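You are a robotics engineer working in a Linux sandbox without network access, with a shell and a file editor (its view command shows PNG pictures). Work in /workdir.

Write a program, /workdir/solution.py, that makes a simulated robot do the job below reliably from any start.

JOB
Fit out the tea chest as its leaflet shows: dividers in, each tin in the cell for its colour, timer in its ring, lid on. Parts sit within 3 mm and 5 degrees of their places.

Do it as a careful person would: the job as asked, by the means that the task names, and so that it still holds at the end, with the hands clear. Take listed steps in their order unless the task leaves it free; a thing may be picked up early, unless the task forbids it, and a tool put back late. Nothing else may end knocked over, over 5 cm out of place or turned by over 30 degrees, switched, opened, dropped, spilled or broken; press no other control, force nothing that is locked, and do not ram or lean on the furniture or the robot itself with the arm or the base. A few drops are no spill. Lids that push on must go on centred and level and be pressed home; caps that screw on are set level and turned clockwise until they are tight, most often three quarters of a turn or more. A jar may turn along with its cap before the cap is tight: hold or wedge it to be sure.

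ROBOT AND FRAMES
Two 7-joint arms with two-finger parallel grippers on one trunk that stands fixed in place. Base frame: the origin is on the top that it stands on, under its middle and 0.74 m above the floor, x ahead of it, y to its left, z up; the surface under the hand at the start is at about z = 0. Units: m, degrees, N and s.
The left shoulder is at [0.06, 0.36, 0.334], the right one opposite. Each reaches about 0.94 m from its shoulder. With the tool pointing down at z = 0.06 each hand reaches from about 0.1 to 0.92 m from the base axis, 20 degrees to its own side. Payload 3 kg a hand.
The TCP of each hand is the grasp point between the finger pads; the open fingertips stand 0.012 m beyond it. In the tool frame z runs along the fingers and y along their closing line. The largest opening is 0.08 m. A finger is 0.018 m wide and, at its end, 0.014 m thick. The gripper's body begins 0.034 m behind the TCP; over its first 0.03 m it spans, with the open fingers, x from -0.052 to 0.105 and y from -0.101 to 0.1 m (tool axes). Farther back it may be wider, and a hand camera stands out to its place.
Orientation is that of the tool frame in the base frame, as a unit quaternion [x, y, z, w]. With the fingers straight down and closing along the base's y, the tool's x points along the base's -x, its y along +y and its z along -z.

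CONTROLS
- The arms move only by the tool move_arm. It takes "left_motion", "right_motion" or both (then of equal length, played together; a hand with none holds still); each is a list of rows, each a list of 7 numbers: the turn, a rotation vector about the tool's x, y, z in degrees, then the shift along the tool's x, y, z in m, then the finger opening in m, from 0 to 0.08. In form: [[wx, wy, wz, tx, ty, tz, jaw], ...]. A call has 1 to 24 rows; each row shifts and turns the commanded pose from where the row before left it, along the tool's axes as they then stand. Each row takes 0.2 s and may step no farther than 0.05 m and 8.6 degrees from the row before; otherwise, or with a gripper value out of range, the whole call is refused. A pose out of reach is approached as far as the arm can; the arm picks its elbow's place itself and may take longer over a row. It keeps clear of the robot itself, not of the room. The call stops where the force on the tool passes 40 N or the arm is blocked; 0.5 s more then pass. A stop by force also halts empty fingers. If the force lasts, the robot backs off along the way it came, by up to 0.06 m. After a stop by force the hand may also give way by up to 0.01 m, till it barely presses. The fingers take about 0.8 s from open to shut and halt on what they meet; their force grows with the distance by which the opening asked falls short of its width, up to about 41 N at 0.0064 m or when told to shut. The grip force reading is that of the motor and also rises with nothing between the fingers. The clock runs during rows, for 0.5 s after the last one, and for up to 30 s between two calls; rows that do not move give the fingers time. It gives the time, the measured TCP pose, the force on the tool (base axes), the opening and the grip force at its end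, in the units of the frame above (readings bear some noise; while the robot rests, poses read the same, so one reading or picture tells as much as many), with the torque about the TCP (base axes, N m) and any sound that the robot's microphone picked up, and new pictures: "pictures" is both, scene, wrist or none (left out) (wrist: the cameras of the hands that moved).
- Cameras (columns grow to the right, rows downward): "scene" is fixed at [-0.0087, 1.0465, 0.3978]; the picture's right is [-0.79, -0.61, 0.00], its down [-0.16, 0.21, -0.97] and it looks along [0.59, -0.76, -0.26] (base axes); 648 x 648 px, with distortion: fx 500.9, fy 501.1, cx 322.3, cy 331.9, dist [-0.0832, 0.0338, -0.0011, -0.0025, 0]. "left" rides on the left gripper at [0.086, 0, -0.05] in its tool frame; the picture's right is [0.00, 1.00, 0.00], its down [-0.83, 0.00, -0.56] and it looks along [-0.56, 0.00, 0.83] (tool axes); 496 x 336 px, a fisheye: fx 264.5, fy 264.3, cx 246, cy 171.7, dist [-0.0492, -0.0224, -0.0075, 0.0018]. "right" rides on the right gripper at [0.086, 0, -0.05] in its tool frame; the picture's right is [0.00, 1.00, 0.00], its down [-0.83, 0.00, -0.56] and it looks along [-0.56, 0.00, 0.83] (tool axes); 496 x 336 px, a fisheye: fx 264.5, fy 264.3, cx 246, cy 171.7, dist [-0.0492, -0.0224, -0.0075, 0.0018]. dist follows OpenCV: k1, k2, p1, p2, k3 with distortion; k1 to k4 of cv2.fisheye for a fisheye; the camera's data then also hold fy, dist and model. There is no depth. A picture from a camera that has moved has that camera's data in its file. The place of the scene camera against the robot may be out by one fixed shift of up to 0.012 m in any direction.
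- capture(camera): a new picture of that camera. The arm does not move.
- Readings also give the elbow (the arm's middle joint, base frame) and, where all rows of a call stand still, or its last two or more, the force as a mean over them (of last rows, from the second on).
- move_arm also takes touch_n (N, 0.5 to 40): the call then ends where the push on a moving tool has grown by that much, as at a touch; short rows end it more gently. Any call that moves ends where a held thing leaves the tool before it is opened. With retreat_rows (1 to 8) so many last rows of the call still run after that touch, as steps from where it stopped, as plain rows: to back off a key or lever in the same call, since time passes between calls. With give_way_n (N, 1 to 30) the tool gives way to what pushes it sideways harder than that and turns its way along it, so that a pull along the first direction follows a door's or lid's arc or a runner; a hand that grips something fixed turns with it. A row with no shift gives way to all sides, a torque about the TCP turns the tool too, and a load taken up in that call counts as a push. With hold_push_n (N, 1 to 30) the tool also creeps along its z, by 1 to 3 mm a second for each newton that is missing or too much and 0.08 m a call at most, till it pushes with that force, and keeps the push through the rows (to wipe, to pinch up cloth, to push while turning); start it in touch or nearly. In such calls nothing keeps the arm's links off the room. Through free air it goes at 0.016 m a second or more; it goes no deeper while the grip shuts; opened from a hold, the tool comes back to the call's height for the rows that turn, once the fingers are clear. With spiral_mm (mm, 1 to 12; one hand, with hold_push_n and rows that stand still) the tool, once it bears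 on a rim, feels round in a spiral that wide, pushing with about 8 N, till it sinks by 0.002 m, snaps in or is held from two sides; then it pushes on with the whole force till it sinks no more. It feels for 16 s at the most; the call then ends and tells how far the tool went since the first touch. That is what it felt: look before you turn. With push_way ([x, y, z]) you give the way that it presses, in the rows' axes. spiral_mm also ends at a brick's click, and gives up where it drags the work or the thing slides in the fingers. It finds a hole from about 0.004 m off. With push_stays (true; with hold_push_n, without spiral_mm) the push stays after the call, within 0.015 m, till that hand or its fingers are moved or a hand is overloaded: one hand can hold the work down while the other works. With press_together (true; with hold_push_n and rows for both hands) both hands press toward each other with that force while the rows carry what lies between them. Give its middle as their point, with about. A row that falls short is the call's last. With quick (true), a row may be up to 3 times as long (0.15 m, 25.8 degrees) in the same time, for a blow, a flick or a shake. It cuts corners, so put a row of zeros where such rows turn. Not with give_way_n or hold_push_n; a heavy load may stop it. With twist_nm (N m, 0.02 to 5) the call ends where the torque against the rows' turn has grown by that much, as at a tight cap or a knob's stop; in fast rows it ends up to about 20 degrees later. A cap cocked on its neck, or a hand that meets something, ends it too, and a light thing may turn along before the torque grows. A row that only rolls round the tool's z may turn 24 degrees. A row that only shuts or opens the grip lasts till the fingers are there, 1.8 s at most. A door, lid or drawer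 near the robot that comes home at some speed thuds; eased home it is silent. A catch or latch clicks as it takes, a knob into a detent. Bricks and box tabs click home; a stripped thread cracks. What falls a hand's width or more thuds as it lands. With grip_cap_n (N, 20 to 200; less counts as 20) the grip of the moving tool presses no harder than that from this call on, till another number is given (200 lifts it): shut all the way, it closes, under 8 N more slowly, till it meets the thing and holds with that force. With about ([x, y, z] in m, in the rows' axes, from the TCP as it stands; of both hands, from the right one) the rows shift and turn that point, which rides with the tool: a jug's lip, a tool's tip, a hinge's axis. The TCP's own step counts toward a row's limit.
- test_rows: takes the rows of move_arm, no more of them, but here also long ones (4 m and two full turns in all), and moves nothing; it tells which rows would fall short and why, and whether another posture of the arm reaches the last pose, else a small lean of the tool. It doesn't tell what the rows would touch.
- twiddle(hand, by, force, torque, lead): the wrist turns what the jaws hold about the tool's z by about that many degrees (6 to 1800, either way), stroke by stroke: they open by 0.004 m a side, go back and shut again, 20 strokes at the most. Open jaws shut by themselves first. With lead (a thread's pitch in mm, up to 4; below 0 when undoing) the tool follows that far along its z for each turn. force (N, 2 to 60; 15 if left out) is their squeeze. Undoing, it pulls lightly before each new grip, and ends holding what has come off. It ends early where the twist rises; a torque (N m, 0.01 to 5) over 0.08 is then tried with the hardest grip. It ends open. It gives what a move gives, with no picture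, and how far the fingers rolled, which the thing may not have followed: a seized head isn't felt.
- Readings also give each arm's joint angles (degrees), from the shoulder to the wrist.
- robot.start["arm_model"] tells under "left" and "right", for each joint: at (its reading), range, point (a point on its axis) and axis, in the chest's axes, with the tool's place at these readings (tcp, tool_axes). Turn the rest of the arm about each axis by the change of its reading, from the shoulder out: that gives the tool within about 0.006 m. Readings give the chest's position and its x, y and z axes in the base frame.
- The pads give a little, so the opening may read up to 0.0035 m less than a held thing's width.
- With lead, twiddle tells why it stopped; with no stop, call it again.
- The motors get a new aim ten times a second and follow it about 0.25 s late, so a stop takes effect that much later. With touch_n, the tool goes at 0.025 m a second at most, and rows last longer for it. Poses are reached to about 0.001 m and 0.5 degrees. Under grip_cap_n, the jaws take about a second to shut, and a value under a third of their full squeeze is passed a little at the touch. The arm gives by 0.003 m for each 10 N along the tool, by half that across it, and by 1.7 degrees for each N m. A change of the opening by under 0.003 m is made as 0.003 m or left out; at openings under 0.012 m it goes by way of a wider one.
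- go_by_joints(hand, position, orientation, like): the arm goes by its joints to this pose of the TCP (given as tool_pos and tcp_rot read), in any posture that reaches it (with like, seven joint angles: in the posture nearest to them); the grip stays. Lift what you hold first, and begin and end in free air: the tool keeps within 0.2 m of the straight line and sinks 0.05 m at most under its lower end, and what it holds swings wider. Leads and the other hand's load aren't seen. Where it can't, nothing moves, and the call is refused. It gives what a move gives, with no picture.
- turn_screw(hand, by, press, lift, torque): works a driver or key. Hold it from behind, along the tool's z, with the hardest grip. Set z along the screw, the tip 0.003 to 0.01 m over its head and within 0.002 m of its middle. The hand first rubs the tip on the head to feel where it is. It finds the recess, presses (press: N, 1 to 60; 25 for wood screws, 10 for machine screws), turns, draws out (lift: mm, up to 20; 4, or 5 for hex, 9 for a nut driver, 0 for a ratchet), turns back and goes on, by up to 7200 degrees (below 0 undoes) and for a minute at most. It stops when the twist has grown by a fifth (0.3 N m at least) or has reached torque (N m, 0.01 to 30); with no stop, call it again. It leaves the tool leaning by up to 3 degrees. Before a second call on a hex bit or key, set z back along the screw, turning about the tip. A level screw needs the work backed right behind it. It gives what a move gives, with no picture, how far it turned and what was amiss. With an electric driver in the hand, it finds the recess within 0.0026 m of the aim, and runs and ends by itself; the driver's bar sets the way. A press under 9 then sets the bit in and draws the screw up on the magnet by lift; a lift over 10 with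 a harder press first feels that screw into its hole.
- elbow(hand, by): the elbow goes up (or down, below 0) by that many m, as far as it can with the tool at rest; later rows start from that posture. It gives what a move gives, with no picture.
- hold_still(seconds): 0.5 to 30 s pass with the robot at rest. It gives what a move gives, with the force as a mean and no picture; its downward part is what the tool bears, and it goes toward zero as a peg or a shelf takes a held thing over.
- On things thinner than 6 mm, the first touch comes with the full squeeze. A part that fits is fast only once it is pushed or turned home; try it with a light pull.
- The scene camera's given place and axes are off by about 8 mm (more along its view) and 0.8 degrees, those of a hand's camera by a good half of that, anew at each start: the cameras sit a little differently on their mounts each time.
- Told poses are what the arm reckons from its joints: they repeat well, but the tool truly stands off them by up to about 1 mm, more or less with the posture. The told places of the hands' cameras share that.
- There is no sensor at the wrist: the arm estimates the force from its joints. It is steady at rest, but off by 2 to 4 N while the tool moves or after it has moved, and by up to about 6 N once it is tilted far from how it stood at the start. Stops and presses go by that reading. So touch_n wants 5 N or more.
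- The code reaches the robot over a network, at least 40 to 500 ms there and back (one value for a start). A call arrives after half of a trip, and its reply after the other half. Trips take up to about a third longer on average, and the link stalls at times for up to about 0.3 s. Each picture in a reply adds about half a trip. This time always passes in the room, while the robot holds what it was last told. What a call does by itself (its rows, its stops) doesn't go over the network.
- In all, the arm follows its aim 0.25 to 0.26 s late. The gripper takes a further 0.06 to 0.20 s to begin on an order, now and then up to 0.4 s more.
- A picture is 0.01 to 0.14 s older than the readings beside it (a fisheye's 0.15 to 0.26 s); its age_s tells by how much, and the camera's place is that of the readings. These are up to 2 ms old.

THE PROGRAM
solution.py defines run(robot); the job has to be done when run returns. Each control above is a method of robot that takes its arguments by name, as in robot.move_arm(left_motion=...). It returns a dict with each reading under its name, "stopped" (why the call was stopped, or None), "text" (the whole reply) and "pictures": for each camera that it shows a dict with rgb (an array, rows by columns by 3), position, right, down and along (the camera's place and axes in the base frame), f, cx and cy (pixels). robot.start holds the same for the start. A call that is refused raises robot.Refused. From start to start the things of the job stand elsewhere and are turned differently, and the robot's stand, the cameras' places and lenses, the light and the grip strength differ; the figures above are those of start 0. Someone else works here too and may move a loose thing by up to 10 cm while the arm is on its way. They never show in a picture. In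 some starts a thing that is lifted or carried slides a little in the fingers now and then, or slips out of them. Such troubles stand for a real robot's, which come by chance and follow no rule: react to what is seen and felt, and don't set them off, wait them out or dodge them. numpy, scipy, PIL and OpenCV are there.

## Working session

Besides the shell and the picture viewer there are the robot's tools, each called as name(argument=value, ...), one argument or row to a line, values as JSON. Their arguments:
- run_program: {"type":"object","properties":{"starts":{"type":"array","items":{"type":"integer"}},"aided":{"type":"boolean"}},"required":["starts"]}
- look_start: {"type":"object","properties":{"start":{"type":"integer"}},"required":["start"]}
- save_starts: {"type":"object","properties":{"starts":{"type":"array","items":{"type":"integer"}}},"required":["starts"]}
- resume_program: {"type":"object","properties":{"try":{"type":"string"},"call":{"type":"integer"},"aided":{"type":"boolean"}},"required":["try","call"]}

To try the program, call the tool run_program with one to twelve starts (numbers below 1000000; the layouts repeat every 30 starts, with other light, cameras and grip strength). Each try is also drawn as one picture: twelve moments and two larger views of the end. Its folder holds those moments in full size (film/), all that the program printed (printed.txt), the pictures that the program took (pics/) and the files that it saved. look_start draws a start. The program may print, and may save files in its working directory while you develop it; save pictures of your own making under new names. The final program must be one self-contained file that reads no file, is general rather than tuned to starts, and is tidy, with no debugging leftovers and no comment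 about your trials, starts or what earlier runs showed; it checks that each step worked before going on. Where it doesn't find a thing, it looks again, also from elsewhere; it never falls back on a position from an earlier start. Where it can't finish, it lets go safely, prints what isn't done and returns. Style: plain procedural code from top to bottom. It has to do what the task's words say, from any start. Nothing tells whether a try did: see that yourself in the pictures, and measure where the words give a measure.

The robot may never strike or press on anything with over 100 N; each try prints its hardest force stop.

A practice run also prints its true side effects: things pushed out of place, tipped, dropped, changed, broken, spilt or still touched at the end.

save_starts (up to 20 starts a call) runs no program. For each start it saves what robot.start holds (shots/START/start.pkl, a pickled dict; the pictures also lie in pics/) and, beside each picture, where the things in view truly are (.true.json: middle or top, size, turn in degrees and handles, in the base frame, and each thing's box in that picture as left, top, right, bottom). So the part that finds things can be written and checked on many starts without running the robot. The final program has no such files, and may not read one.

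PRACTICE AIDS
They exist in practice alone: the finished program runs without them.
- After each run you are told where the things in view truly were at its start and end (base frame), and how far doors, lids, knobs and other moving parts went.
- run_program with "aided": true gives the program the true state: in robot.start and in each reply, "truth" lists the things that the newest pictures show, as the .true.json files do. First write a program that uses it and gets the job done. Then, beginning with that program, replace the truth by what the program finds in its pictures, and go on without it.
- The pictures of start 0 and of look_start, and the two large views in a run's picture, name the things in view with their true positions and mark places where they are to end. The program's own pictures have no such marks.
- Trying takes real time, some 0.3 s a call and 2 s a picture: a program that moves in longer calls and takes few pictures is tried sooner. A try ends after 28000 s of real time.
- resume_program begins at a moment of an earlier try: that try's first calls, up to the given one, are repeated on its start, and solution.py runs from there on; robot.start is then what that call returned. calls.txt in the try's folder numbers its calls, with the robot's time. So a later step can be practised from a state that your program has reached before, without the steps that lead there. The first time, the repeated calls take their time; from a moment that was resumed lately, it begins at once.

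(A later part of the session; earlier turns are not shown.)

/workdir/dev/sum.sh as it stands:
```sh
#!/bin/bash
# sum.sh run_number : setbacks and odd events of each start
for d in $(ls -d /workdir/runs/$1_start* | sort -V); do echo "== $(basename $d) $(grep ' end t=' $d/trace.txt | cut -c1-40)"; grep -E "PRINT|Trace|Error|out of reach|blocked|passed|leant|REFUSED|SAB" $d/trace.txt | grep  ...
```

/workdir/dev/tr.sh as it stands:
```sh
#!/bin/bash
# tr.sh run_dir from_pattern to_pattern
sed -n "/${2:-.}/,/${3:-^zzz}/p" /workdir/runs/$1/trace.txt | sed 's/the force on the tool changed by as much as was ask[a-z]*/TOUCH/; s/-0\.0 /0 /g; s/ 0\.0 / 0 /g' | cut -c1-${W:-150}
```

```bash
cd /workdir; cat src/f_plan.py src/g_look.py
```

```text
# ---------------------------------------------------------------- planning

def load_of(job, hand):
    """What the hand holds, as a list of (pose in the tool's frame, solids)."""
    return [(thing['pose'], BULK[name]) for name, thing in job['things'].items() if thing['on'] == hand]


def lowest(pose, moving):
    return min(apply(pose @ own, part['corners'])[:, 2].min() for own, solids in moving for part in solids)


def room(job, hand, poses, moving, without=(), most=0.01):
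    """The least gap to the table and the things that the moving bodies, given in the tool's frame, keep along its poses."""
    bodies, most = obstacles(job, hand, without), min(most, *(lowest(pose, moving) for pose in poses))
    for pose, (own, solids) in itertools.product(poses, moving):
        if most > 0:
            most = gap(pose @ own, solids, bodies, most)
    return most


def route(job, hand, start, end, load, extra=0.0):
    """Up over the things, across at a distance from the arm's own base, and down."""
    tops = [apply(where(job, name), part['corners'])[:, 2].max() for name in known(job)
            if job['things'][name]['on'] not in HANDS and name != 'leaflet' for part in BULK[name]]
    level = max([0.083] + tops) + 0.017 + extra
    raised = [shifted(pose, z=max(0, level - lowest(pose, [(np.eye(4), hand_model(0.0))] + load))) for pose in (start, end)]
    crossing = []
    if apart(start, end)[0] > 0.12 or apart(start, end)[1] > 20:
        for pose in divide(job, hand, raised, 0.25, 120):
            radial = pose[:2, 3] - shoulder(job, hand)
            crossing.append(shifted(pose, *radial * max(0, 0.32 / norm(radial) - 1)))
    return [raised[0], *crossing, raised[1], end]


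def clear_routes(job, hand, start, end, load, without=()):
    """Routes whose crossing part touches nothing, the lowest first."""
    moving = [(np.eye(4), hand_model(0.08))] + load
    for extra in (0.0, 0.06, 0.16):
        path = route(job, hand, start, end, load, extra)
        if room(job, hand, divide(job, hand, path[:-1], 0.03, 15), moving, without) > 0.008:
            yield path


def within_wrist(job, hand, pose):
    return pose[2, 2] < -0.15 and abs(wrist_turn(job, hand, pose)) < 150


def travel(job, hand, end, step=0.04):
    """Go to a pose in free air by a route that is clear and within reach. Tells whether it got there."""
    load = load_of(job, hand)
    moving = [(np.eye(4), hand_model(max(job['jaw'][hand], 0.03)))] + load
    if within_wrist(job, hand, end) and room(job, hand, [shifted(end, z=up) for up in (0, 0.03, 0.06)], moving) > 0.005:
        for path in clear_routes(job, hand, tool_pose(job, hand), end, load):
            if reachable(job, hand, path):
                return move(job, hand, [path[0], *path[:-1], path[-2], end], step)
    return False


def park(job, hand, away=False):
    """Take a hand to its own side, a laden one still over the table, in a posture from which the arm reaches well.

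    Turned away, the shoulder leaves more room to the other arm.
    """
    def station(aside):
        return frame([*shoulder(job, hand), 0], aside * SIDE[hand]) @ hand_frame((0.48, 0, 0.34), -60 * SIDE[hand])

    first, last = (20, 20) if load_of(job, hand) else (60, 145 if away else 60)
    if not load_of(job, hand):
        job['jaw'][hand] = 0.08
    if min(apart(tool_pose(job, hand), station(aside))[0] for aside in (first, 145)) > 0.02 and not travel(job, hand, station(first)):
        rise(job, hand, max(0.0, 0.4 - tool_pose(job, hand)[2, 3]))
        if not travel(job, hand, station(first)):
            last = first
    posture, pose = [-last, -12, 0, 131, 0, 61, -60], station(last)
    if np.abs(np.subtract(job['reading'][hand + '_joint angles'], posture)).max() > 20:
        with contextlib.suppress(job['robot'].Refused):
            order(job, job['robot'].go_by_joints, hand=hand, position=pose[:3, 3].tolist(), like=posture,
                  orientation=Rotation.from_matrix(pose[:3, :3]).as_quat().tolist())


def grips(name):
    """Ways to hold a part, each (cost, tool's pose in the part's frame); the dearer kinds are for a part that has fallen over."""
    if 'divider' in name:
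        places = (40, 50, 60, 70, 78, 86) if 'long' in name else (27, 36, 45, 54)
        by_top = [((along - places[0]) / 20 + abs(pitch - 25) / 10 + (up - 48), hand_frame((along * MM, 0, up * MM), 0, pitch))
                  for up in (48, 56) for along in places for pitch in (5, 15, 25, 32, 39, 46, 54, 62)]
        by_corner = [(10, hand_frame((places[-1] * MM, 0, up), 0, pitch) @ frame(yaw=turn))
                     for up, pitch in ((0.044, 45), (0.04, 75), (0.025, 90), (0.01, 105), (0.006, 135), (0.002, 165)) for turn in (0, 180)]
        by_edges = [(6 + abs(along - 15) / 20 + pitch / 5, frame((0, 0, 0.025), roll=face) @ hand_frame((along * MM, 0, 0.0145), turn, pitch))
                    for along in range(0, places[-1], 15) for pitch in (0, 15, 30, 45) for turn in (0, 180) for face in (90, -90)]
        return [(cost, frame(yaw=yaw) @ grip) for cost, grip in by_top + by_corner + by_edges for yaw in (0, 180)]
    if name == 'lid':
        return [(abs(abs(yaw) - 90) / 30 + rank, hand_frame((0, 0, 0.056), yaw, pitch))
                for rank, pitch in enumerate((10, 0, 25)) for yaw in range(-180, 180, 30)]
    cap, bodies, reserve = (0.072, (0.026, 0.014, 0.04), 0.018) if name in TINS else (0.067, (0.004,), 0.005)
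    yaws = range(-180, 180, 15)
    from_above = [(rank + abs(yaw % 90 - 45) / -90, hand_frame((0, 0, cap), yaw, pitch))
                  for rank, pitch in enumerate((10, 0, 25, 35, 45)) for yaw in yaws]
    from_the_side = [(6, hand_frame((0, 0, cap - 0.003), yaw, pitch) @ frame((0, 0, -0.005))) for pitch in (66, 76, -50) for yaw in yaws]
    by_body = [(6 + rank + abs(pitch - 90) / 20, hand_frame((0, 0, up), yaw, pitch) @ frame((0, 0, -reserve), turn))
               for rank, up in enumerate(bodies) for pitch in range(45, 181, 15) for yaw in yaws[::6] for turn in (0, 180)]
    end_to_end = [(10, hand_frame((0, 0, tallness(name) / 2), yaw, 90) @ frame((0, 0, -0.008), turn)) for yaw in yaws for turn in (90, -90)]
    return from_above + from_the_side + by_body + end_to_end


def girth(name, grip):
    """A part's width between the fingers."""
    if abs(grip[2, 1]) > 0.7:
        return tallness(name)
    if name in TINS:
        return 0.034 if grip[2, 3] > 0.055 else 0.054
    return {'lid': 0.028, 'timer': 0.026}.get(name, 0.004)


def seats(job, name):
    """The poses in which a part sits right in the chest."""
    yaws = (range(0, 360, 15) if name == 'timer' else (0, 90, 180, 270) if name in TINS
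            else (90, 270) if 'short' in name else (0, 180))
    return [where(job, 'chest') @ frame(np.array(STEPS[name]) * MM, yaw) for yaw in yaws]


def meetings(job, hand, name, grip):
    """Ways to pass a part on, the handiest first: each (the part's pose, the other hand's grip). Each hand leans to its own side."""
    giver, found = [(grip, hand_model(girth(name, grip) + 0.018))], []
    for cost, other in grips(name):
        if cost < 5 and all(gap(other @ frame((0, 0, -back)), hand_model(girth(name, other) + play), giver) > 0.005
                            for back, play in ((0, 0), (0, 0.018), (0.04, 0.018))):
            across, up = SIDE[hand] * (other - grip)[:3, 2], -(other + grip)[:3, 2]
            level = np.eye(4)
            level[:3, :3] = [way / norm(way) for way in (np.cross(across, up), across, up)]
            for turn in (0, 25, -25, 50, -50):
                place = frame((0.33, 0, 0.19), turn) @ level @ frame(-(other + grip)[:3, 3] / 2)
                strain = max(abs(wrist_turn(job, hand, place @ grip)), abs(wrist_turn(job, OTHER[hand], place @ other)))
                found.append((cost + abs(turn) / 25 + max(0, strain - 90) / 15 + 5 * max(0, 1.4 - norm(up)), place, other))
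    return [meeting[1:] for meeting in sorted(found, key=lambda meeting: meeting[0])[:12]]


def spots(job, hand, name, grip):
    """Poses in which a part can rest on the bare table, upright if the grip allows, clear of the things and handy for this arm."""
    clearance = CELL * cv2.distanceTransform(np.uint8(job['bare'] > 0.7), cv2.DIST_L2, 3)
    handiness = np.minimum(clearance, 0.08) - 0.2 * np.abs(norm(TABLE - shoulder(job, hand), axis=2) - 0.4)
    handiness[clearance < 0.055] = -1
    attitude, _ = attitudes(name)[0 if grip[2, 2] < -0.15 else -1]
    attitude = min((attitude @ frame(yaw=spin) for spin in range(0, 360, 90)), key=lambda pose: round((pose @ grip)[2, 2], 3))
    bodies, found = obstacles(job, hand, [name]), []
    while len(found) < 40 and handiness.max() > -1:
        place = TABLE[np.unravel_index(np.argmax(handiness), handiness.shape)]
        handiness[norm(TABLE - place, axis=2) < 0.06] = -1
        found += [pose for pose in (frame([*place, 0], yaw) @ attitude for yaw in range(0, 360, 30)) if gap(pose, BULK[name], bodies) > 0.02]
    return found


def plan_setting(job, hand, name, grip, start, places, way_there=()):
    """The handiest of these places for a part held by this grip, and how far above it the fingers must let go; or None."""
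    def awkwardness(place):
        end = place @ grip
        turn = hand_angles(job, hand, end)[0] - hand_angles(job, hand, start)[0]
        return abs(wrist_turn(job, hand, end)) + 0.5 * abs(turn) + 5000 * cramp(job, hand, shifted(end, z=0.09))

    hand_shape, load = [(np.eye(4), hand_model(girth(name, grip) + 0.008))], [(inv(grip), BULK[name])]
    places = sorted((place for place in places if within_wrist(job, hand, place @ grip)), key=awkwardness)
    drops = (0.0,) if name in ('timer', 'lid') else (0.0, 0.006, 0.012, 0.02)
    free = ((place, drop) for drop, place in itertools.product(drops, places)
            if room(job, hand, [shifted(place @ grip, z=drop + up) for up in (0, 0.015, 0.03)], hand_shape, [name]) > 0.0015)
    reserve = -0.015 * SIDE[hand] * bool(way_there)
    for place, drop in itertools.islice(free, max(2 if way_there else 4, len(places) // 4)):
        routes = clear_routes(job, hand, start, shifted(place @ grip, y=reserve, z=drop), load, [name])
        if any(reachable(job, hand, [*way_there, *path]) for path in routes):
            return place, drop
    return None


def grasps(job, name, hands):
    """The grasps that touch nothing else, the handiest first: hand, grip's number, opening, and where to take the part."""
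    pose, ways, options, given = where(job, name), grips(name), [], set()
    goals = [(0, 'seat'), (20, 'other hand')] + [(30, 'table')] * ('divider' not in name)
    for hand, (number, (cost, grip)) in itertools.product(hands, enumerate(ways)):
        if within_wrist(job, hand, pose @ grip):
            cost += abs(wrist_turn(job, hand, pose @ grip) - 45 * SIDE[hand]) / 120
            cost += 100 * cramp(job, hand, shifted(pose @ grip, z=0.1)) + 20 * abs((pose @ grip)[2, 1])
            cost += 8 * (SIDE[hand] * pose[1, 3] < 0) + 1.5 * job['tried'].count((name, hand, number))
            options += [(cost + tighter + detour, hand, number, min(girth(name, grip) + play, 0.08), goal)
                        for tighter, play in ((0, 0.018), (2, 0.009)) for detour, goal in goals]
    for _, hand, number, opening, goal in sorted(options):
        steps_down = [above(pose @ ways[number][1], up) for up in (0, 0.015, 0.03)]
        if (hand, number, goal) not in given and room(job, hand, steps_down, [(np.eye(4), hand_model(opening))]) >= 0.003:
            given.add((hand, number, goal))
            yield hand, number, opening, goal


def plan_grasp(job, name):
    """The handiest grasp from which the part can be set in, or else passed on or put on the table: (hand, grip's number, opening) or None."""
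    pose, ways = where(job, name), grips(name)
    for hand in HANDS:
        park(job, hand, away=SIDE[hand] * pose[1, 3] < 0)
    first = next(grasps(job, name, HANDS), HANDS)[0]
    for hand in (first, OTHER[first]):
        park(job, OTHER[hand], away=True)
        park(job, hand)
        ways_there = {}
        for _, number, opening, goal in grasps(job, name, [hand]):
            grip = ways[number][1]
            if number not in ways_there:
                path = next(clear_routes(job, hand, tool_pose(job, hand), above(pose @ grip, 0.06), []), None)
                ways_there[number] = path and reachable(job, hand, [*path, pose @ grip]) and [*path, pose @ grip]
            if ways_there[number]:
                places = (seats(job, name) if goal == 'seat' else spots(job, hand, name, grip) if goal == 'table'
                          else [place for place, _ in meetings(job, hand, name, grip)])
                if plan_setting(job, hand, name, grip, pose @ grip, places, ways_there[number]):
                    return hand, number, opening
    return None
# ----------------------------------------------------------------- looking

# Larger things come first, so that they account for their pixels before the smaller ones are sought.
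SEARCH_ORDER = ['chest', 'leaflet', *TINS, 'lid', 'long divider', 'first short divider', 'second short divider', 'timer']


def look_over(job, hand, target, distance, swing=50):
    """Pictures of a place from three sides."""
    park(job, OTHER[hand], away=True)
    if tool_pose(job, hand)[0, 3] < 0:
        park(job, hand)
    x, y = target[:2] - shoulder(job, hand)
    facing, views = np.clip(np.degrees(np.arctan2(y, x)), -30, 30), []
    for yaw, pitches in ((facing - swing, (10, 22)), (facing, (56, 44)), (facing + swing, (10, 22))):
        if any(travel(job, hand, viewpoint(target, distance + back, yaw, pitch)) for back in (0.0, 0.06) for pitch in pitches):
            views.append(photograph(job, hand))
            pixels = on_table(job, views[-1], 0.0)
            job['bare'] = np.maximum(job['bare'], sample(views[-1]['odds']['ground'], pixels) * in_picture(views[-1], pixels))
    return views


def review(job, views, place):
    """Find anew those parts about a place that no longer stand as noted; one that is hidden keeps its note till its own turn."""
    near = [name for name in SEARCH_ORDER[2:] if name in job['things'] and job['things'][name]['on'] is None
            and norm(where(job, name)[:2, 3] - place[:2]) < 0.15]
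    noted = {name: dict(job['things'][name]) for name in near}
    strays = [name for name in near if follow(job, views, name, {name: STANDING}) < 0.5]
    for name in strays:
        lose(job, name)
    for name in strays:
        if not search(job, views, name):
            job['things'][name] = noted[name]


def look_for(job, name):
    """Seek a thing where it was last seen, then all over the table; a doubtful sighting gets a closer look."""
    places = [np.array([x, y, 0]) for x in (0.33, 0.52, 0.2) for y in (0.0, 0.35, -0.35)]
    lead = job['leads'].get(name)
    if lead is not None:
        places = [lead] + sorted(places, key=lambda place: norm(place - lead))
    for place in places:
        for distance in (0.32, 0.22):
            job['leads'].pop(name, None)
            hand = min(HANDS, key=lambda each: (bool(load_of(job, each)), norm(place[:2] - shoulder(job, each))))
            views = look_over(job, hand, place, distance)
            if views and name == job['to do'][0]:
                review(job, views, place)
            if views and search(job, views, name):
                return
            if name not in job['leads']:
                break
            place = job['leads'][name]
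    raise Setback(f'the {name} is not to be found')


def calibrate(job, hand):
    """Learn from the chest how a hand's camera sits on its mount."""
    views = look_over(job, hand, np.array([0.33, 0.04, 0]), 0.36)
    for name in ('chest', 'leaflet'):
        if name not in job['things'] and not search(job, views, name):
            look_for(job, name)
    views += look_over(job, hand, apply(where(job, 'chest'), np.array([0.02, 0, 0.03])), 0.22, 60)
    for view in views:
        view['sway'] = np.eye(4)
    job['slack'][hand] = spread(0.15, 0.015)
    note(job, 'chest', frame(where(job, 'chest')[:3, 3] * (1, 1, 0), heading(where(job, 'chest'))))
    _, share = fit(job, views, {'chest': spread((10, 10, 0.3), (0.05, 0.05, 5))}, (12, 8, 5, 3, 2), calibrate=True)['chest']
    if share < 0.68:
        job['mount'][hand], job['slack'][hand] = np.eye(4), spread(2, 0.3)
        lose(job, 'chest')
        raise Setback('the pictures of the chest do not agree')
    best_fit(job, views, 'leaflet', [where(job, 'leaflet')], {'leaflet': STANDING}, WIDE)


def take_stock(job):
    """Set up each camera with a look at its own side, if that is still to do, and find whatever is missing."""
    for hand in HANDS:
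        if hand not in job['ready']:
            calibrate(job, hand)
            job['ready'].append(hand)
            views = look_over(job, hand, np.array([0.33, 0.36 * SIDE[hand], 0]), 0.36)
            for name in SEARCH_ORDER:
                if name not in job['things'] and (name in TINS) == (hand == 'left') and not search(job, views, name):
                    break
    for name in SEARCH_ORDER * 2:
        if name not in job['things']:
            look_for(job, name)


def watch(job, hand, name, own_view):
    """A picture of a held part from the other hand, which then withdraws.

    The two arms reckon their places a little differently, so the picture is laid onto the holding hand's own.
    """
    watcher, views = OTHER[hand], []
    park(job, watcher)
    for distance, yaw in itertools.product((0.26, 0.29, 0.33), (100, 115, 85)):
        pose = viewpoint(where(job, name)[:3, 3] * (1, 1, 0) + (0, 0, 0.1), distance, yaw * SIDE[hand], -34)
        if room(job, watcher, [pose], [(np.eye(4), hand_model(0.08))], most=0.03) >= 0.025 and travel(job, watcher, pose):
            views = [photograph(job, watcher)]
            fit(job, [own_view, *views], {'chest': spread(0.1, 0.02)}, WIDE)
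            views[0].update(told=camera_pose(job, views[0]) @ inv(job['mount'][watcher]), sway=np.eye(4))
            break
    park(job, watcher, away=True)
    return views


def track_chest(job, views):
    if follow(job, views, 'chest', {'chest': STANDING}) < 0.52:
        lose(job, 'chest')
        raise Setback('the chest is not where it was')
```

```bash
cd /workdir; cat src/h_work.py; cat dev/hook_log.py
```

```text
# ----------------------------------------------------------------- working

def pick_up(job, name):
    grasp = plan_grasp(job, name)
    if not grasp:
        lose(job, name)
        raise Setback(f'there is no way to take hold of the {name}')
    hand, number, opening = grasp
    job['tried'].append((name, hand, number))
    job['jaw'][hand] = opening
    planned, grip = where(job, name), grips(name)[number][1]
    if not travel(job, hand, above(planned @ grip, 0.06)):
        raise Setback(f'the hand did not get to the {name}')
    for height in (0.025, 0.0):
        share = follow(job, [photograph(job, hand)], name, {name: STANDING})
        if share < 0.5 or apart(planned, where(job, name))[0] > 0.008:
            lose(job, name)
            raise Setback(f'the {name} is not where it was')
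        if not move(job, hand, [above(where(job, name) @ grip, height)], 0.005, touch_n=9):
            rise(job, hand, 0.03)
            lose(job, name)
            raise Setback(f'the hand did not get down to the {name}')
    if 'divider' in name and girth(name, grip) > 0.01:
        # A divider that lies flat leaves only its thin edges to the fingertips, so they feel down to what it lies on.
        move(job, hand, [tool_pose(job, hand) @ frame((0, 0, 0.009))], 0.001, touch_n=6)
    if abs(set_jaw(job, hand, 0.0) - girth(name, grip)) > 0.003:
        set_jaw(job, hand, opening)
        rise(job, hand, 0.03)
        lose(job, name)
        raise Setback(f'the fingers missed the {name}')
    note(job, name, where(job, name), hand)
    rise(job, hand, 0.025)


def hand_over(job, hand, name):
    """Pass a part to the other hand. Tells whether there was a way to do so."""
    taker, thing = OTHER[hand], job['things'][name]
    follow(job, [photograph(job, hand)], name, {name: HELD})
    for place, grip in meetings(job, hand, name, inv(thing['pose'])):
        park(job, taker)
        opening = job['jaw'][taker] = girth(name, grip) + 0.018
        start = place @ grip @ frame((0, 0, -0.05))
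        if travel(job, hand, place @ inv(thing['pose']), 0.03) and travel(job, taker, start) and reachable(job, taker, [place @ grip]):
            break
    else:
        park(job, taker)
        return False
    follow(job, [photograph(job, taker), photograph(job, hand)], name, {name: spread(2, 2)})
    end = where(job, name) @ grip
    if not move(job, taker, [end @ frame((0, 0, -0.03)), end], 0.005, touch_n=9) or abs(set_jaw(job, taker, 0.0) - girth(name, grip)) > 0.003:
        set_jaw(job, taker, opening)
        move(job, taker, [start], 0.01)
        raise Setback(f'the other hand missed the {name}')
    note(job, name, where(job, name), taker)
    set_jaw(job, hand, job['reading'][hand + '_gripper_width'] + 0.018)
    move(job, hand, [tool_pose(job, hand) @ frame((0, 0, -0.06))], 0.01)
    return True


def put_down(job, hand, name):
    """Put a part on the bare table and let go of it."""
    grip = inv(job['things'][name]['pose'])
    setting = plan_setting(job, hand, name, grip, tool_pose(job, hand), spots(job, hand, name, grip))
    if not setting or not travel(job, hand, shifted(setting[0] @ grip, z=0.04), 0.03):
        park(job, hand)
        raise Setback(f'there is no way to a free place for the {name}')
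    follow(job, [photograph(job, hand)], name, {name: HELD})
    end = setting[0] @ inv(job['things'][name]['pose'])
    move(job, hand, [shifted(end, z=0.02), shifted(end, z=-0.003)], 0.003, touch_n=7)
    note(job, name, where(job, name))
    set_jaw(job, hand, girth(name, grip) + 0.018)
    rise(job, hand, 0.04)


def rims(name):
    """The rims that a part passes: height over its seat, the part's axes along which it fits closely, and how far to rock it."""
    if 'divider' in name:
        return [(0.0513, (1,), 0.0012), (0.044, (0,), 0.0018)] + [(0.025, (0, 1), 0.0012)] * ('short' in name)
    return [(0.0513, (), 0.0)] if name in TINS else [(0.013 if name == 'timer' else 0.0073, (0, 1), 0.0018)]


def line_up(job, hand, name, seat):
    """Carry a part over its seat, see how it sits in the fingers and where the chest stands, and line it up."""
    def over_seat(height, turn=0):
        return shifted(where(job, 'chest') @ seat @ frame(yaw=turn), z=height) @ inv(thing['pose'])

    thing, high, entry = job['things'][name], 0.1 - seat[2, 3], rims(name)[0][0]
    # A hand's own camera sees a divider edge on and the lid from above, so the other hand looks at these from the side.
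    watched = 'divider' in name or name == 'lid'
    showings = [shifted(over_seat(high + up, turn), x=-back) for turn in np.multiply((80, 55, -80), SIDE[hand]) for back, up in ((0, 0), (0.07, 0), (0.07, 0.07))]
    if not any(travel(job, hand, pose, 0.03) for pose in (showings if 'long' in name else [over_seat(high)])):
        raise Setback(f'the {name} did not get over its seat')
    views = [photograph(job, hand)]
    if watched:
        views += watch(job, hand, name, views[0])
    track_chest(job, views)
    if follow(job, views, name, {name: HELD, 'chest': STANDING}) < 0.4:
        raise Setback(f'the {name} is not seen well in the fingers')
    if not (travel(job, hand, over_seat(high), 0.02) and move(job, hand, [over_seat(entry + 0.012)], 0.005, touch_n=9)):
        raise Setback(f'the {name} did not get down to the chest')
    if name != 'lid':
        views = [photograph(job, hand)]
        track_chest(job, views)
        if name in TINS and follow(job, views, name, {name: HELD}) < 0.4:
            raise Setback(f'the {name} is not seen well in the fingers')
    move(job, hand, [over_seat(entry + 0.004)], 0.003, touch_n=9)
    settle(job, hand, over_seat(entry + 0.004), apply(thing['pose'], BULK[name][0]['corners']))


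def height_over(job, name, seat):
    return (where(job, name) - where(job, 'chest') @ seat)[2, 3]


def feel_down(job, hand, end):
    """Go down till something bears up; a stop after good headway may be no more than a rub at the side. Tells whether it got there."""
    height = np.inf
    while height - tool_pose(job, hand)[2, 3] > 0.004:
        height = tool_pose(job, hand)[2, 3]
        if move(job, hand, [end], 0.003, touch_n=9) or tool_pose(job, hand)[2, 3] < end[2, 3] + 0.002:
            return True
    return False


def lower(job, hand, name, seat, drop, attempt):
    """Let a part down into its seat, rocking it to and fro at each close rim so that it finds the gap."""
    start, axes = tool_pose(job, hand), where(job, name)[:3, :3]
    seated = shifted(start, z=-height_over(job, name, seat))
    for rim, ways, stroke in rims(name):
        if ways:
            stroke *= 1 + 0.25 * (attempt % 4)
            rocking = [shifted(seated, *stroke * np.sin(beat * np.pi / 4) * axes[:2, ways[beat // 8 % len(ways)]], rim + (1 - beat / 8) * MM)
                       for beat in range(33)]
            if not (feel_down(job, hand, rocking[0]) and move(job, hand, rocking, 0.003, touch_n=25)):
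                break
    else:
        feel_down(job, hand, shifted(seated, z=drop))
    if name == 'lid':
        move(job, hand, [shifted(tool_pose(job, hand), z=-0.012)], 0.002, touch_n=25)
    if height_over(job, name, seat) > (0.002 if name == 'lid' else drop + 0.005):
        move(job, hand, [shifted(start, z=0.01)], 0.005)
        raise Setback(f'the {name} did not go down')


def check(job, hand, name):
    """See that a part sits in its seat: by one look, or by three for the lid and when in doubt."""
    middle = apply(where(job, 'chest'), np.array([0.03, 0, 0.05]))
    if name != 'lid' and travel(job, hand, viewpoint(middle, 0.22, -40 * SIDE[hand], 18)):
        views = [photograph(job, hand)]
        if follow(job, views, 'chest', {'chest': STANDING}) >= 0.55 and sits(job, views, name):
            return
    views = look_over(job, hand, middle, 0.24)
    track_chest(job, views)
    if not sits(job, views, name):
        lose(job, name)
        raise Setback(f'the {name} does not sit in its seat')


def set_in(job, name, attempt):
    """Bring a held part to its seat and let go of it; where this grip has no way there, change it. Gives the hand that set it in."""
    for _ in range(3):
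        hand, grip = job['things'][name]['on'], inv(job['things'][name]['pose'])
        park(job, OTHER[hand], away=True)
        setting = plan_setting(job, hand, name, grip, tool_pose(job, hand), seats(job, name))
        if setting or not hand_over(job, hand, name):
            break
    if not setting:
        if 'divider' not in name:
            put_down(job, job['things'][name]['on'], name)
        raise Setback(f'there is no way to the seat of the {name} with this grip')
    seat, drop = inv(where(job, 'chest')) @ setting[0], setting[1]
    line_up(job, hand, name, seat)
    lower(job, hand, name, seat, drop, attempt)
    note(job, name, where(job, 'chest') @ seat, 'chest')
    set_jaw(job, hand, girth(name, grip) + 0.008)
    rise(job, hand, 0.03)
    return hand


def fit_in(job, name, attempt):
    """Take a step up from how things stand, and see it through."""
    take_stock(job)
    if job['things'][name]['on'] in HANDS and attempt % 3 == 2 and 'divider' not in name:
        put_down(job, job['things'][name]['on'], name)
    if job['things'][name]['on'] is None:
        pick_up(job, name)
    if job['things'][name]['on'] in HANDS:
        hand = set_in(job, name, attempt)
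    else:
        hand = 'left' if name in TINS else 'right'
        park(job, OTHER[hand], away=True)
    job['jaw'][hand] = 0.08
    check(job, hand, name)


def work(job):
    """Go through the steps, till one does not succeed within its attempts and its time."""
    for name in STEPS:
        begun = job['reading']['time']
        for attempt in range(12):
            if name in job['to do'] and job['reading']['time'] < begun + 700:
                try:
                    fit_in(job, name, attempt)
                    job['to do'].remove(name)
                except (Setback, job['robot'].Refused) as setback:
                    print(f'{name}: {setback}')
        if name in job['to do']:
            return


def run(robot):
    job = {'robot': robot, 'reading': robot.start, 'to do': list(STEPS), 'things': {}, 'leads': {}, 'tried': [], 'ready': [],
           'jaw': dict.fromkeys(HANDS, 0.08), 'mount': dict.fromkeys(HANDS, np.eye(4)),
           'slack': dict.fromkeys(HANDS, spread(2, 0.3)), 'balance': {}, 'bare': np.zeros(TABLE.shape[:2])}
    for hand in HANDS:
        raised = shifted(tool_pose(job, hand), z=max(0, 0.35 - tool_pose(job, hand)[2, 3]))
        move(job, hand, [raised, hand_frame((0.38, raised[1, 3], 0.35), 0)])
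        park(job, hand)
    work(job)
    for name, hand in [(name, thing['on']) for name, thing in job['things'].items() if thing['on'] in HANDS]:
        with contextlib.suppress(Setback):
            put_down(job, hand, name)
    for hand in HANDS:
        with contextlib.suppress(Setback):
            park(job, hand)
    print('Not done: ' + ', '.join(job['to do']) if job['to do'] else 'The chest is fitted out.')
import pickle, time, copy, sys, builtins, traceback
DEV = {'truth': {}, 'log': [], 't0': time.time(), 'calls': 0, 'depth': 0, 'checks': {}, 'quiet': 0, 'notes': [], 'now': 0}
def fmt(T):
    e = Rotation.from_matrix(T[:3,:3]).as_euler('ZYX', degrees=True)
    return '(%.1f %.1f %.1f | %.1f %.1f %.1f)' % (*(T[:3,3]*1000), *e)
def say(*a):
    with open('trace.txt', 'a') as f: f.write('%3d %s' % (DEV['calls'], ' '*DEV['depth']) + ' '.join(str(x) for x in a) + '\n')
def print(*a):
    say('PRINT', *a); DEV['notes'].append(' '.join(a))
class Proxy:
    def __init__(s, r): s.r = r; s.start = r.start; s.Refused = r.Refused
    def __getattr__(s, k):
        f = getattr(s.r, k)
        def g(**kw):
            try: r = f(**kw)
            except s.Refused as x: say('REFUSED', k, str(x)[:80]); raise
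            finally: DEV['calls'] += 1
            if r.get('truth'): DEV['truth'] = r['truth']
            if k == 'test_rows':
                open('tests.txt', 'a').write('%d %s of %d: %s\n' % (DEV['calls'], list(kw)[0][:5], len(list(kw.values())[0]), r['text'][:260]))
            elif k != 'capture':
                extra = {q: r[q] for q in r if not any(w in q for w in ('tool_pos','tcp_rot','force','torque','gripper_','joint','elbow','chest ','time','text','pictures','truth','stopped','taken','head','so far'))}
                h = kw.get('hand') or ('left' if 'left_motion' in kw else 'right')
                if r.get('stopped') or extra:
                    say('!!', h, str(r.get('stopped')).split(':', 1)[-1].replace('the force on the tool changed by as much as was asked', 'TOUCH')[:60], str(extra or '')[:200], r.get(h+'_contact_force'), r.get(h+'_tool_pos'), r.get(h+'_gripper_width'))
                if k == 'go_by_joints': say('joints', h, 'took %.1f s' % (r['time'] - DEV['now']), r[h+'_joint angles'])
                DEV['now'] = r['time']
                DEV['log'].append(('call', DEV['calls'], h, r['time'], r[h+'_tool_pos'], r[h+'_tcp_rot'], r[h+'_contact_force'], r[h+'_torque'], r[h+'_gripper_width'], r[h+'_joint angles']))
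            return r
        return g
def slim(v):
    return {**{k: (np.clip(x + 0.5, 0, 255).astype(np.uint8) if k == 'rgb' else x) for k, x in v.items() if k not in ('hands', 'angles', 'odds')}, 'balanced': True}
_photograph = photograph
def photograph(job, hand):
    v = _photograph(job, hand); v['id'] = DEV['calls']; v['truth'] = DEV['truth']
    v['widths'] = {h: job['reading'][h+'_gripper_width'] for h in HANDS}
    DEV['log'].append(('view', slim(v), copy.deepcopy(job['things']), dict(job['mount'])))
    return v
def record(job, views, names):
    DEV['log'].append(('fit', [(v['id'], v['sway']) for v in views], copy.deepcopy(job['things']), dict(job['mount']), list(names)))
_fit = fit
def fit(job, views, freedom, reaches, calibrate=False):
    out = _fit(job, views, freedom, reaches, calibrate); DEV['fits'] = DEV.get('fits', 0) + 1
    if calibrate: record(job, views, freedom); say('calibrate', [v['id'] for v in views], '%d %.2f' % out['chest'], 'mount' + fmt(job['mount'][views[0]['hand']]))
    return out
_best_fit = best_fit
def best_fit(job, views, name, poses, freedom, *a, **k):
    before = job['things'][name]['pose']
    out = _best_fit(job, views, name, poses, freedom, *a, **k); T = job['things'][name]
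    if not DEV['quiet'] and (out or len(poses) == 1):
        record(job, views, freedom); say('fit' if len(poses) == 1 else 'REFIT', [v['id'] for v in views], name, '%.2f' % out, 'd' + fmt(inv(before) @ T['pose']))
    DEV['share'] = out or DEV.get('share', 0)
    return out
def wrap(name, show=lambda *a: '', quiet=0):
    f = globals()[name]
    def g(job, *a, **k):
        DEV['quiet'] += quiet
        try: out = f(job, *a, **k)
        finally: DEV['quiet'] -= quiet
        t = show(job, out, *a)
        if t: say(name, t)
        return out
    globals()[name] = g
def held(job, hand):
    n = [n for n, t in job['things'].items() if t['on'] == hand]
    return fmt(inv(where(job, 'chest')) @ where(job, n[0])) if n and 'chest' in job['things'] else ''
def show_search(job, out, views, name):
    record(job, views, [name])
    return '%s %s %.2f %s' % ([v['id'] for v in views], name, DEV.pop('share', 0), fmt(where(job, name)) if out else 'NO')
wrap('search', show_search, 1)
def show_grasp(job, out, name):
    if not out: return ""
    g = grips(name)[out[1]][1]
    return '%s #%d cramp %.0f s%.0f %s open %.3f' % (out[0], out[1], 1000*cramp(job, out[0], shifted(where(job, name) @ g, z=0.1)), abs(g[0,3])*1000, hand_angles(job, out[0], where(job, name) @ g).round(0), out[2])
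wrap('plan_grasp', show_grasp)
wrap('put_down', lambda job, out, hand, name: fmt(where(job, name)))
wrap('hand_over', lambda job, out, hand, name: '%s %s' % (out, fmt(inv(job['things'][name]['pose']))))
_watch = watch
def watch(job, hand, name, own):
    out = _watch(job, hand, name, own)
    if out:
        first = [e[1] for e in DEV['log'] if e[0] == 'view' and e[1]['id'] == out[0]['id']][0]
        say('watch', out[0]['id'], fmt(inv(first['told']) @ out[0]['told'])); first['told'] = out[0]['told']
    return out
wrap('travel', lambda job, out, hand, end, *a: '' if out else 'FAILED %s %s' % (hand, fmt(end)))
wrap('move', lambda job, out, hand, path, *a: '' if out else 'short %s by %s %s' % (hand, fmt(inv(path[-1]) @ tool_pose(job, hand)), held(job, hand)))
wrap('settle', lambda job, out, hand, *a: held(job, hand))
wrap('lower', lambda job, out, hand, *a: '%s F %s' % (held(job, hand), job['reading'][hand+'_contact_force']))
wrap('agreement', lambda job, out, view, name: '[%d] %s fill %.2f spill %.2f' % (view['id'], name, *out))
wrap('set_jaw', lambda job, out, hand, o: '' if o else '%.4f' % out)
def checkpoint(job):
    DEV['checks'][DEV['calls']] = copy.deepcopy({**{k: v for k, v in job.items() if k not in ('robot', 'reading')}, 'bare': job['bare'].astype(np.float16), 'start': {'arm_model': job['robot'].start['arm_model']}})
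_fit_in = fit_in
def fit_in(job, name, attempt):
    DEV['depth'] = 0; checkpoint(job); say('>', name, attempt, 't=%.0f real %.0f' % (job['reading']['time'], time.time()-DEV['t0'])); DEV['depth'] = 1
    return _fit_in(job, name, attempt)
for _n in ('pick_up', 'line_up', 'lower', 'check'):
    def _g(job, *a, _f=globals()[_n], _n=_n):
        checkpoint(job); say('-', _n); return _f(job, *a)
    globals()[_n] = _g
def resumed(robot, folder, call):
    job = pickle.load(open('/workdir/runs/%s/checks.pkl' % folder, 'rb'))[call]
    DEV['calls'] = call; robot.start = {**robot.start, **job.pop('start')}; job.setdefault('bare', np.zeros(TABLE.shape[:2]))
    return {**job, 'robot': robot, 'reading': robot.start}
_run = run
def run(robot):
    try: globals().get('dev_run', _run)(Proxy(robot))
    except Exception: say(traceback.format_exc()); DEV['notes'].append('CRASH')
    say('end t=%.0f real %.0f' % (DEV['now'], time.time()-DEV['t0'])); pickle.dump(DEV['log'], open('log.pkl', 'wb')); pickle.dump(DEV['checks'], open('checks.pkl', 'wb'))
    builtins.print(len(DEV['notes']) - 1, 'setbacks;', DEV['notes'][-1:])
```

```bash
cd /workdir; N=14 W=130 dev/sum.sh 023; grep -c hand_over runs/023_*/trace.txt
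```

```text
== 023_start53 516  end t=1412 real 2127
164  PRINT red tin: the red tin is not where it was
187  SAB red tin 9 25 (-285.9 72.1 130.4 | 61.1 -23.0 21.4)
187  PRINT red tin: dropped on purpose
267  SAB blue tin 7 23 (-265.9 41.1 132.4 | 110.6 -5.6 30.6)
267  PRINT blue tin: dropped on purpose
324  SAB black tin 11 26 (-151.3 15.7 131.3 | 155.1 -20.8 -24.6)
324  PRINT black tin: dropped on purpose
386  SAB timer 21 25 (159.4 -4.7 130.8 | -179.4 30.8 5.2)
386  PRINT timer: dropped on purpose
411  PRINT timer: there is no way to take hold of the timer
516  PRINT Not done: timer
== 023_start54 398  end t=1099 real 1545
 92  SAB red tin 11 23 (-173.0 92.3 131.4 | 40.7 -29.4 -11.4)
 92  PRINT red tin: dropped on purpose
183  SAB blue tin 6 23 (-215.6 133.0 131.1 | 122.3 30.8 -3.6)
183  PRINT blue tin: dropped on purpose
237  SAB black tin 5 27 (-267.3 47.5 132.4 | 114.8 6.1 30.2)
237  PRINT black tin: dropped on purpose
297  SAB timer 14 25 (205.0 66.9 130.3 | 147.6 -31.5 0.8)
297  PRINT timer: dropped on purpose
313  PRINT timer: there is no way to take hold of the timer
398  PRINT Not done: timer
== 023_start56 253  end t=780 real 1195
 92  SAB red tin 5 27 (-347.2 109.9 130.5 | 125.8 -18.1 -25.1)
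 92  PRINT red tin: dropped on purpose
149  SAB blue tin 17 25 (-20.0 32.1 130.8 | 14.5 31.6 -0.9)
149  PRINT blue tin: dropped on purpose
167  PRINT blue tin: there is no way to take hold of the blue tin
253  PRINT Not done: blue tin, black tin, timer
== 023_start57 278  end t=644 real 900
 91  SAB red tin 6 25 (-372.8 93.9 130.6 | 94.2 30.8 4.9)
 91  PRINT red tin: dropped on purpose
152  SAB blue tin 17 25 (-21.9 70.6 131.6 | 94.1 -19.6 24.7)
152  PRINT blue tin: dropped on purpose
173  PRINT blue tin: there is no way to take hold of the blue tin
278  PRINT Not done: blue tin, black tin, timer
== 023_start59 303  end t=914 real 1389
 92  SAB red tin 15 25 (-178.6 62.2 131.4 | 30.6 27.1 15.7)
 92  PRINT red tin: dropped on purpose
111  PRINT red tin: the red tin is not where it was
184  SAB blue tin 19 25 (31.5 54.6 131.5 | 1.2 25.0 19.9)
184  PRINT blue tin: dropped on purpose
220  PRINT blue tin: the blue tin slipped out of the fingers
237  PRINT blue tin: there is no way to take hold of the blue tin
303  PRINT Not done: blue tin, black tin, timer
runs/023_start53/trace.txt:1
runs/023_start54/trace.txt:1
runs/023_start56/trace.txt:0
runs/023_start57/trace.txt:0
runs/023_start59/trace.txt:0
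```

```bash
cd /workdir; dev/tr.sh 023_start53 'SAB timer' | head -50; echo ======; dev/tr.sh 023_start54 'SAB timer' | head -30; grep -B12 -A8 hand_over runs/023_start53/trace.txt | cut -c1-150;
```

```text
386  SAB timer 21 25 (159.4 -4.7 130.8 | -179.4 30.8 5.2)
386  PRINT timer: dropped on purpose
386 > timer 1 t=814 real 1207
395  fit [389, 392, 395] first short divider 0.86 d(0 -1.0 0.3 | 0 0.1 0.0)
395  agreement [389] timer fill 0.05 spill 0.18
395  agreement [392] timer fill 0.16 spill 0.08
395  agreement [395] timer fill 0.13 spill 0.06
395  agreement [389] timer fill 0.46 spill 0.12
395  agreement [392] timer fill 0.29 spill 0.12
395  agreement [395] timer fill 0.27 spill 0.04
395  agreement [389] timer fill 0.01 spill 0.10
395  agreement [392] timer fill 0.01 spill 0.05
395  agreement [395] timer fill 0.02 spill 0.07
395  agreement [389] timer fill 0.47 spill 0.16
395  agreement [392] timer fill 0.29 spill 0.12
395  agreement [395] timer fill 0.26 spill 0.04
395  agreement [389] timer fill 0.00 spill 0.00
395  agreement [392] timer fill 0.02 spill 0.06
395  agreement [395] timer fill 0.01 spill 0.06
395  agreement [389] timer fill 0.00 spill 0.00
395  agreement [392] timer fill 0.02 spill 0.06
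395  agreement [395] timer fill 0.01 spill 0.06
395  search [389, 392, 395] timer 0.35 NO
405  fit [399, 402, 405] lid 0.84 d(0.7 -0.6 0.3 | 0 0 -0.1)
405  fit [399, 402, 405] long divider 0.73 d(0.2 -0.8 0.6 | 0 0 0.0)
405  fit [399, 402, 405] first short divider 0.91 d(0.2 0.4 0.3 | 0 0 0.0)
405  fit [399, 402, 405] second short divider 0.88 d(-0.1 -0.7 0.5 | 0 0.0 0.0)
405  agreement [399] timer fill 0.03 spill 0.11
405  agreement [402] timer fill 0.12 spill 0.03
405  agreement [405] timer fill 0.00 spill 0.33
405  agreement [399] timer fill 0.48 spill 0.15
405  agreement [402] timer fill 0.42 spill 0.09
405  agreement [405] timer fill 0.35 spill 0.18
405  agreement [399] timer fill 0.48 spill 0.16
405  agreement [402] timer fill 0.42 spill 0.11
405  agreement [405] timer fill 0.30 spill 0.18
405  agreement [399] timer fill 0.58 spill 0.07
405  agreement [402] timer fill 0.45 spill 0.10
405  agreement [405] timer fill 0.34 spill 0.19
405  search [399, 402, 405] timer 0.79 (313.5 -229.1 13.1 | 143.9 36.0 67.8)
405  - pick_up
408  joints right took 9.1 s [-140.5, -11.8, -4.4, 130.6, -0.8, 61.2, -59.3]
409  joints left took 3.3 s [-59.1, -11.9, -0.8, 130.7, -0.3, 61.2, -59.6]
410  joints left took 7.6 s [-140.0, -11.8, -4.7, 130.6, -1.1, 61.4, -59.0]
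411  joints right took 3.4 s [-59.0, -11.8, -0.9, 130.7, -0.3, 61.1, -59.6]
411  PRINT timer: there is no way to take hold of the timer
411 > timer 2 t=932 real 1399
421  fit [415, 418, 421] first short divider 0.88 d(-0.1 -0.3 0.2 | 0.1 0 0.0)
421  fit [415, 418, 421] second short divider 0.97 d(-0.3 -0.4 0.4 | 0 0 0.1)
421  agreement [415] timer fill 0.15 spill 0.09
======
297  SAB timer 14 25 (205.0 66.9 130.3 | 147.6 -31.5 0.8)
297  PRINT timer: dropped on purpose
297 > timer 1 t=607 real 813
306  fit [300, 303, 306] lid 0.80 d(-2.3 -0.3 0.1 | 0.8 0 -0.0)
306  fit [300, 303, 306] first short divider 0.89 d(-3.4 0 0.1 | 0 0.0 0.0)
306  fit [300, 303, 306] second short divider 0.89 d(-1.4 -0.1 0.2 | 0.1 0 0.1)
306  agreement [300] timer fill 0.15 spill 0.02
306  agreement [303] timer fill 0.06 spill 0.13
306  agreement [306] timer fill 0.12 spill 0.05
306  agreement [300] timer fill 0.62 spill 0.20
306  agreement [303] timer fill 0.53 spill 0.10
306  agreement [306] timer fill 0.47 spill 0.16
306  agreement [300] timer fill 0.51 spill 0.19
306  agreement [303] timer fill 0.53 spill 0.15
306  agreement [306] timer fill 0.40 spill 0.17
306  agreement [300] timer fill 0.51 spill 0.17
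306  agreement [303] timer fill 0.51 spill 0.16
306  agreement [306] timer fill 0.42 spill 0.16
306  search [300, 303, 306] timer 0.77 (267.7 -214.8 16.1 | 107.4 -65.4 86.6)
306  - pick_up
309  joints right took 5.0 s [-59.4, -11.9, -0.7, 130.8, 0.0, 61.0, -60.3]
310  joints right took 8.9 s [-139.9, -11.9, -4.9, 130.7, -1.0, 61.2, -59.2]
311  joints left took 3.7 s [-60.0, -11.7, 0.0, 130.6, -0.2, 61.3, -59.8]
312  joints left took 6.7 s [-140.3, -12.0, -4.6, 130.7, -0.9, 61.2, -59.3]
313  joints right took 3.5 s [-61.1, -11.9, 1.1, 130.9, 0.3, 60.9, -60.1]
313  PRINT timer: there is no way to take hold of the timer
313 > timer 2 t=685 real 939
323  fit [317, 320, 323] long divider 0.89 d(-0.8 -0.2 -0.2 | 0 0.0 0.1)
323  fit [317, 320, 323] first short divider 0.92 d(0.0 -0.1 -0.2 | 0 0.0 -0.0)
323  fit [317, 320, 323] second short divider 0.93 d(-0.4 -0.1 -0.2 | 0 0.0 0.0)
196  agreement [196] red tin fill 0.93 spill 0.02
196  search [190, 193, 196] red tin 0.96 (519.6 209.6 45.7 | 90.5 1.8 115.1)
196  - pick_up
200  joints left took 1.7 s [-58.5, -11.9, -1.5, 130.7, -0.4, 61.3, -59.7]
206  plan_grasp left #311 cramp 0 s0 [ 0. 10. -2.] open 0.072
210  fit [210] red tin 0.93 d(-0.1 0.1 0.7 | -0.0 -0.0 0.2)
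212  fit [212] red tin 1.00 d(0.1 0.0 0.0 | -0.0 0.0 0.1)
214  set_jaw 0.0541
216  fit [216] red tin 0.91 d(-0.9 0.2 0.2 | -0.1 0.1 0.5)
217  joints right took 5.5 s [-59.2, -11.7, -1.0, 130.7, 0.0, 61.3, -60.1]
226  fit [225, 226] red tin 0.95 d(0.7 1.4 -0.4 | 0.2 0.8 0.2)
228  set_jaw 0.0333
230  hand_over True (-0.6 0.4 72.5 | -90.1 -10.1 180.0)
234  joints left took 2.9 s [-140.5, -11.7, -4.3, 130.5, -1.0, 61.4, -59.3]
235  - line_up
238  fit [238] chest 0.98 d(-0.5 0.4 -0.3 | -0.0 -0.0 0.1)
238  fit [238] red tin 0.99 d(0.1 0.4 -1.2 | 0.1 -0.5 0.1)
242  fit [242] chest 0.95 d(0.0 -0.4 -0.3 | 0.0 -0.0 -0.2)
242  fit [242] red tin 1.00 d(0.1 -0.1 -0.2 | -0.0 -0.2 -0.1)
244  settle (-60.3 30.0 65.3 | 89.7 0.0 0.1)
244  - lower
```

```bash
cd /workdir; grep -B14 -A8 hand_over runs/023_start54/trace.txt | cut -c1-150; echo =====; dev/tr.sh 023_start57 'SAB blue' | head -40; cat dev/zoom.py; cat dev/tplan.py
```

```text
101  agreement [101] red tin fill 0.65 spill 0.13
101  agreement [95] red tin fill 0.73 spill 0.00
101  agreement [98] red tin fill 0.89 spill 0.01
101  agreement [101] red tin fill 0.82 spill 0.02
101  search [95, 98, 101] red tin 0.88 (411.7 156.1 25.9 | -17.6 0.3 89.5)
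101  - pick_up
116  plan_grasp left #223 cramp 0 s0 [-108.   -1.   -0.] open 0.072
120  fit [120] red tin 0.98 d(1.0 -0.8 0.8 | 0.1 -1.1 0.6)
122  fit [122] red tin 0.91 d(0.2 0.4 -0.3 | 0.0 -0.1 0.1)
124  set_jaw 0.0539
126  fit [126] red tin 0.55 d(-0.5 0.4 0.2 | -0.0 -0.3 0.4)
127  joints right took 6.1 s [-59.3, -11.7, -0.6, 130.6, -0.3, 61.2, -59.7]
135  fit [134, 135] red tin 0.93 d(0.9 1.4 -1.7 | 0.2 0.1 -0.1)
137  set_jaw 0.0335
139  hand_over True (0.5 0.1 72.1 | -179.6 -10.1 179.7)
143  joints left took 2.5 s [-139.6, -11.9, -5.3, 130.7, -0.9, 61.3, -59.4]
144  - line_up
147  fit [147] chest 0.97 d(-0.4 -0.2 -0.2 | 0.1 -0.1 0.0)
147  fit [147] red tin 1.00 d(0.3 -0.2 -0.8 | 0.2 0.0 -0.3)
151  fit [151] chest 0.96 d(-0.2 -0.1 -0.3 | -0.0 0.0 -0.1)
151  fit [151] red tin 0.99 d(0.2 0.0 0.3 | -0.0 0.1 -0.2)
160  settle (-59.9 30.0 65.0 | 179.8 0.0 0.1)
160  - lower
=====
152  SAB blue tin 17 25 (-21.9 70.6 131.6 | 94.1 -19.6 24.7)
152  PRINT blue tin: dropped on purpose
152 > blue tin 1 t=290 real 395
158  travel FAILED left (527.5 -57.6 297.1 | 150.0 -56.0 -180.0)
164  agreement [155] blue tin fill 0.49 spill 0.11
164  agreement [161] blue tin fill 0.66 spill 0.19
164  agreement [164] blue tin fill 0.30 spill 0.05
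164  agreement [155] blue tin fill 0.58 spill 0.02
164  agreement [161] blue tin fill 0.80 spill 0.07
164  agreement [164] blue tin fill 0.36 spill 0.00
164  agreement [155] blue tin fill 0.58 spill 0.03
164  agreement [161] blue tin fill 0.79 spill 0.08
164  agreement [164] blue tin fill 0.36 spill 0.00
164  search [155, 161, 164] blue tin 0.81 (454.0 -0.3 24.2 | 167.2 0.2 88.2)
164  - pick_up
168  joints left took 4.1 s [-138.8, -11.9, -6.1, 130.7, -1.2, 61.1, -59.4]
169  joints right took 3.3 s [-59.6, -11.8, -0.3, 130.7, -0.2, 61.2, -59.8]
170  joints right took 8.6 s [-140.7, -12.0, -4.2, 131.0, -0.8, 60.9, -59.4]
171  joints left took 3.3 s [-59.2, -11.9, -0.7, 130.8, -0.2, 61.1, -59.7]
172  joints left took 6.4 s [-139.8, -11.9, -5.0, 130.7, -1.2, 61.2, -59.0]
173  joints right took 3.2 s [-59.0, -11.9, -0.9, 130.9, -0.1, 60.8, -59.7]
173  PRINT blue tin: there is no way to take hold of the blue tin
173 > blue tin 2 t=366 real 512
180  travel FAILED right (557.0 59.1 297.1 | -150.0 -56.0 180.0)
186  agreement [177] blue tin fill 0.36 spill 0.08
186  agreement [183] blue tin fill 0.72 spill 0.23
186  agreement [186] blue tin fill 0.71 spill 0.04
186  agreement [177] blue tin fill 0.47 spill 0.01
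186  agreement [183] blue tin fill 0.87 spill 0.09
186  agreement [186] blue tin fill 0.83 spill 0.05
186  search [177, 183, 186] blue tin 0.87 (453.4 -0.6 27.1 | 167.1 -0.6 90.9)
186  - pick_up
190  joints right took 4.5 s [-58.9, -12.0, -1.1, 130.9, -0.1, 60.9, -60.1]
191  joints right took 9.6 s [-140.1, -11.7, -4.8, 130.6, -0.9, 61.3, -59.4]
192  joints left took 3.1 s [-60.0, -11.7, 0.0, 130.6, -0.1, 61.2, -60.2]
193  joints left took 6.9 s [-140.0, -11.9, -4.8, 130.9, -1.2, 60.9, -59.0]
194  joints right took 3.3 s [-58.9, -11.7, -0.9, 130.5, -0.5, 61.3, -59.4]
194  PRINT blue tin: there is no way to take hold of the blue tin
194 > blue tin 3 t=421 real 592
201  travel FAILED right (556.3 58.8 297.1 | -150.0 -56.0 180.0)
from off import *
# zoom.py scale crop cols run:id,name ...
ims=[]; logs={}
for a in sys.argv[4:]:
    run,rest=a.split(':'); vid,*names=rest.split(','); names=[n.replace('_',' ') for n in names]
    if run not in logs: logs[run]=load(run)
    log=logs[run]; job,v=job_at(log,int(vid))
    for f in log:
        if f[0]=='fit' and int(vid) in [i for i,_ in f[1]] and names[0] in f[4] and names[0] in f[2]:
            job['things'],job['mount']=f[2],f[3]; v['sway']=dict(f[1])[int(vid)]
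    ims.append(overlay(job,v,names,float(sys.argv[1]),crop=int(sys.argv[2])))
grid(ims,'/workdir/v/o.png',int(sys.argv[3]))
import off
from off import *
# tplan.py run call name : plan offline with a rough reach model
def fake(run, call):
    job=pickle.load(open('/workdir/runs/%s/checks.pkl'%run,'rb')); k=max(c for c in job if c<=call); job=job[k]
    class R: pass
    job['robot']=R(); job['robot'].start={**job.pop('start'),'chest position':[0,0,0.334]}
    job['bare']=job['bare'].astype(np.float32); job['reading']={}
    for h in HANDS:
        T=frame([*shoulder(job,h),0],60*SIDE[h])@hand_frame((0.48,0,0.34),-60*SIDE[h])
        job['reading'][h+'_tool_pos']=T[:3,3]; job['reading'][h+'_tcp_rot']=Rotation.from_matrix(T[:3,:3]).as_quat(); job['reading'][h+'_gripper_width']=0.08
    return job
N=[0]
def rough(job,hand,path):
    N[0]+=1
    return all(cramp(job,hand,p)<0.12 and norm(apply(p,np.array([0,0,-0.212]))[:2]-shoulder(job,hand))<0.78 for p in path)
off.reachable=rough; off.park=lambda *a,**k: None
if __name__=='__main__':
    for a in sys.argv[1:]:
        run,call,name=a.split(':'); name=name.replace('_',' '); job=fake(run,int(call)); N[0]=0; t=time.time()
        try:
            hand,number,opening=plan_grasp(job,name); c,g=grips(name)[number]
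            print(a,fmt(where(job,name)),hand,number,'cost %.1f'%c,opening,hand_angles(job,hand,where(job,name)@g).round(0),N[0],'tests %.0fs'%(time.time()-t))
            for place,other in meetings(job,hand,name,g)[:4]: print('   meet',hand_angles(job,hand,place@g).round(0),hand_angles(job,OTHER[hand],place@other).round(0),fmt(other))
        except Setback as x: print(a,x,N[0],'%.0fs'%(time.time()-t))
```

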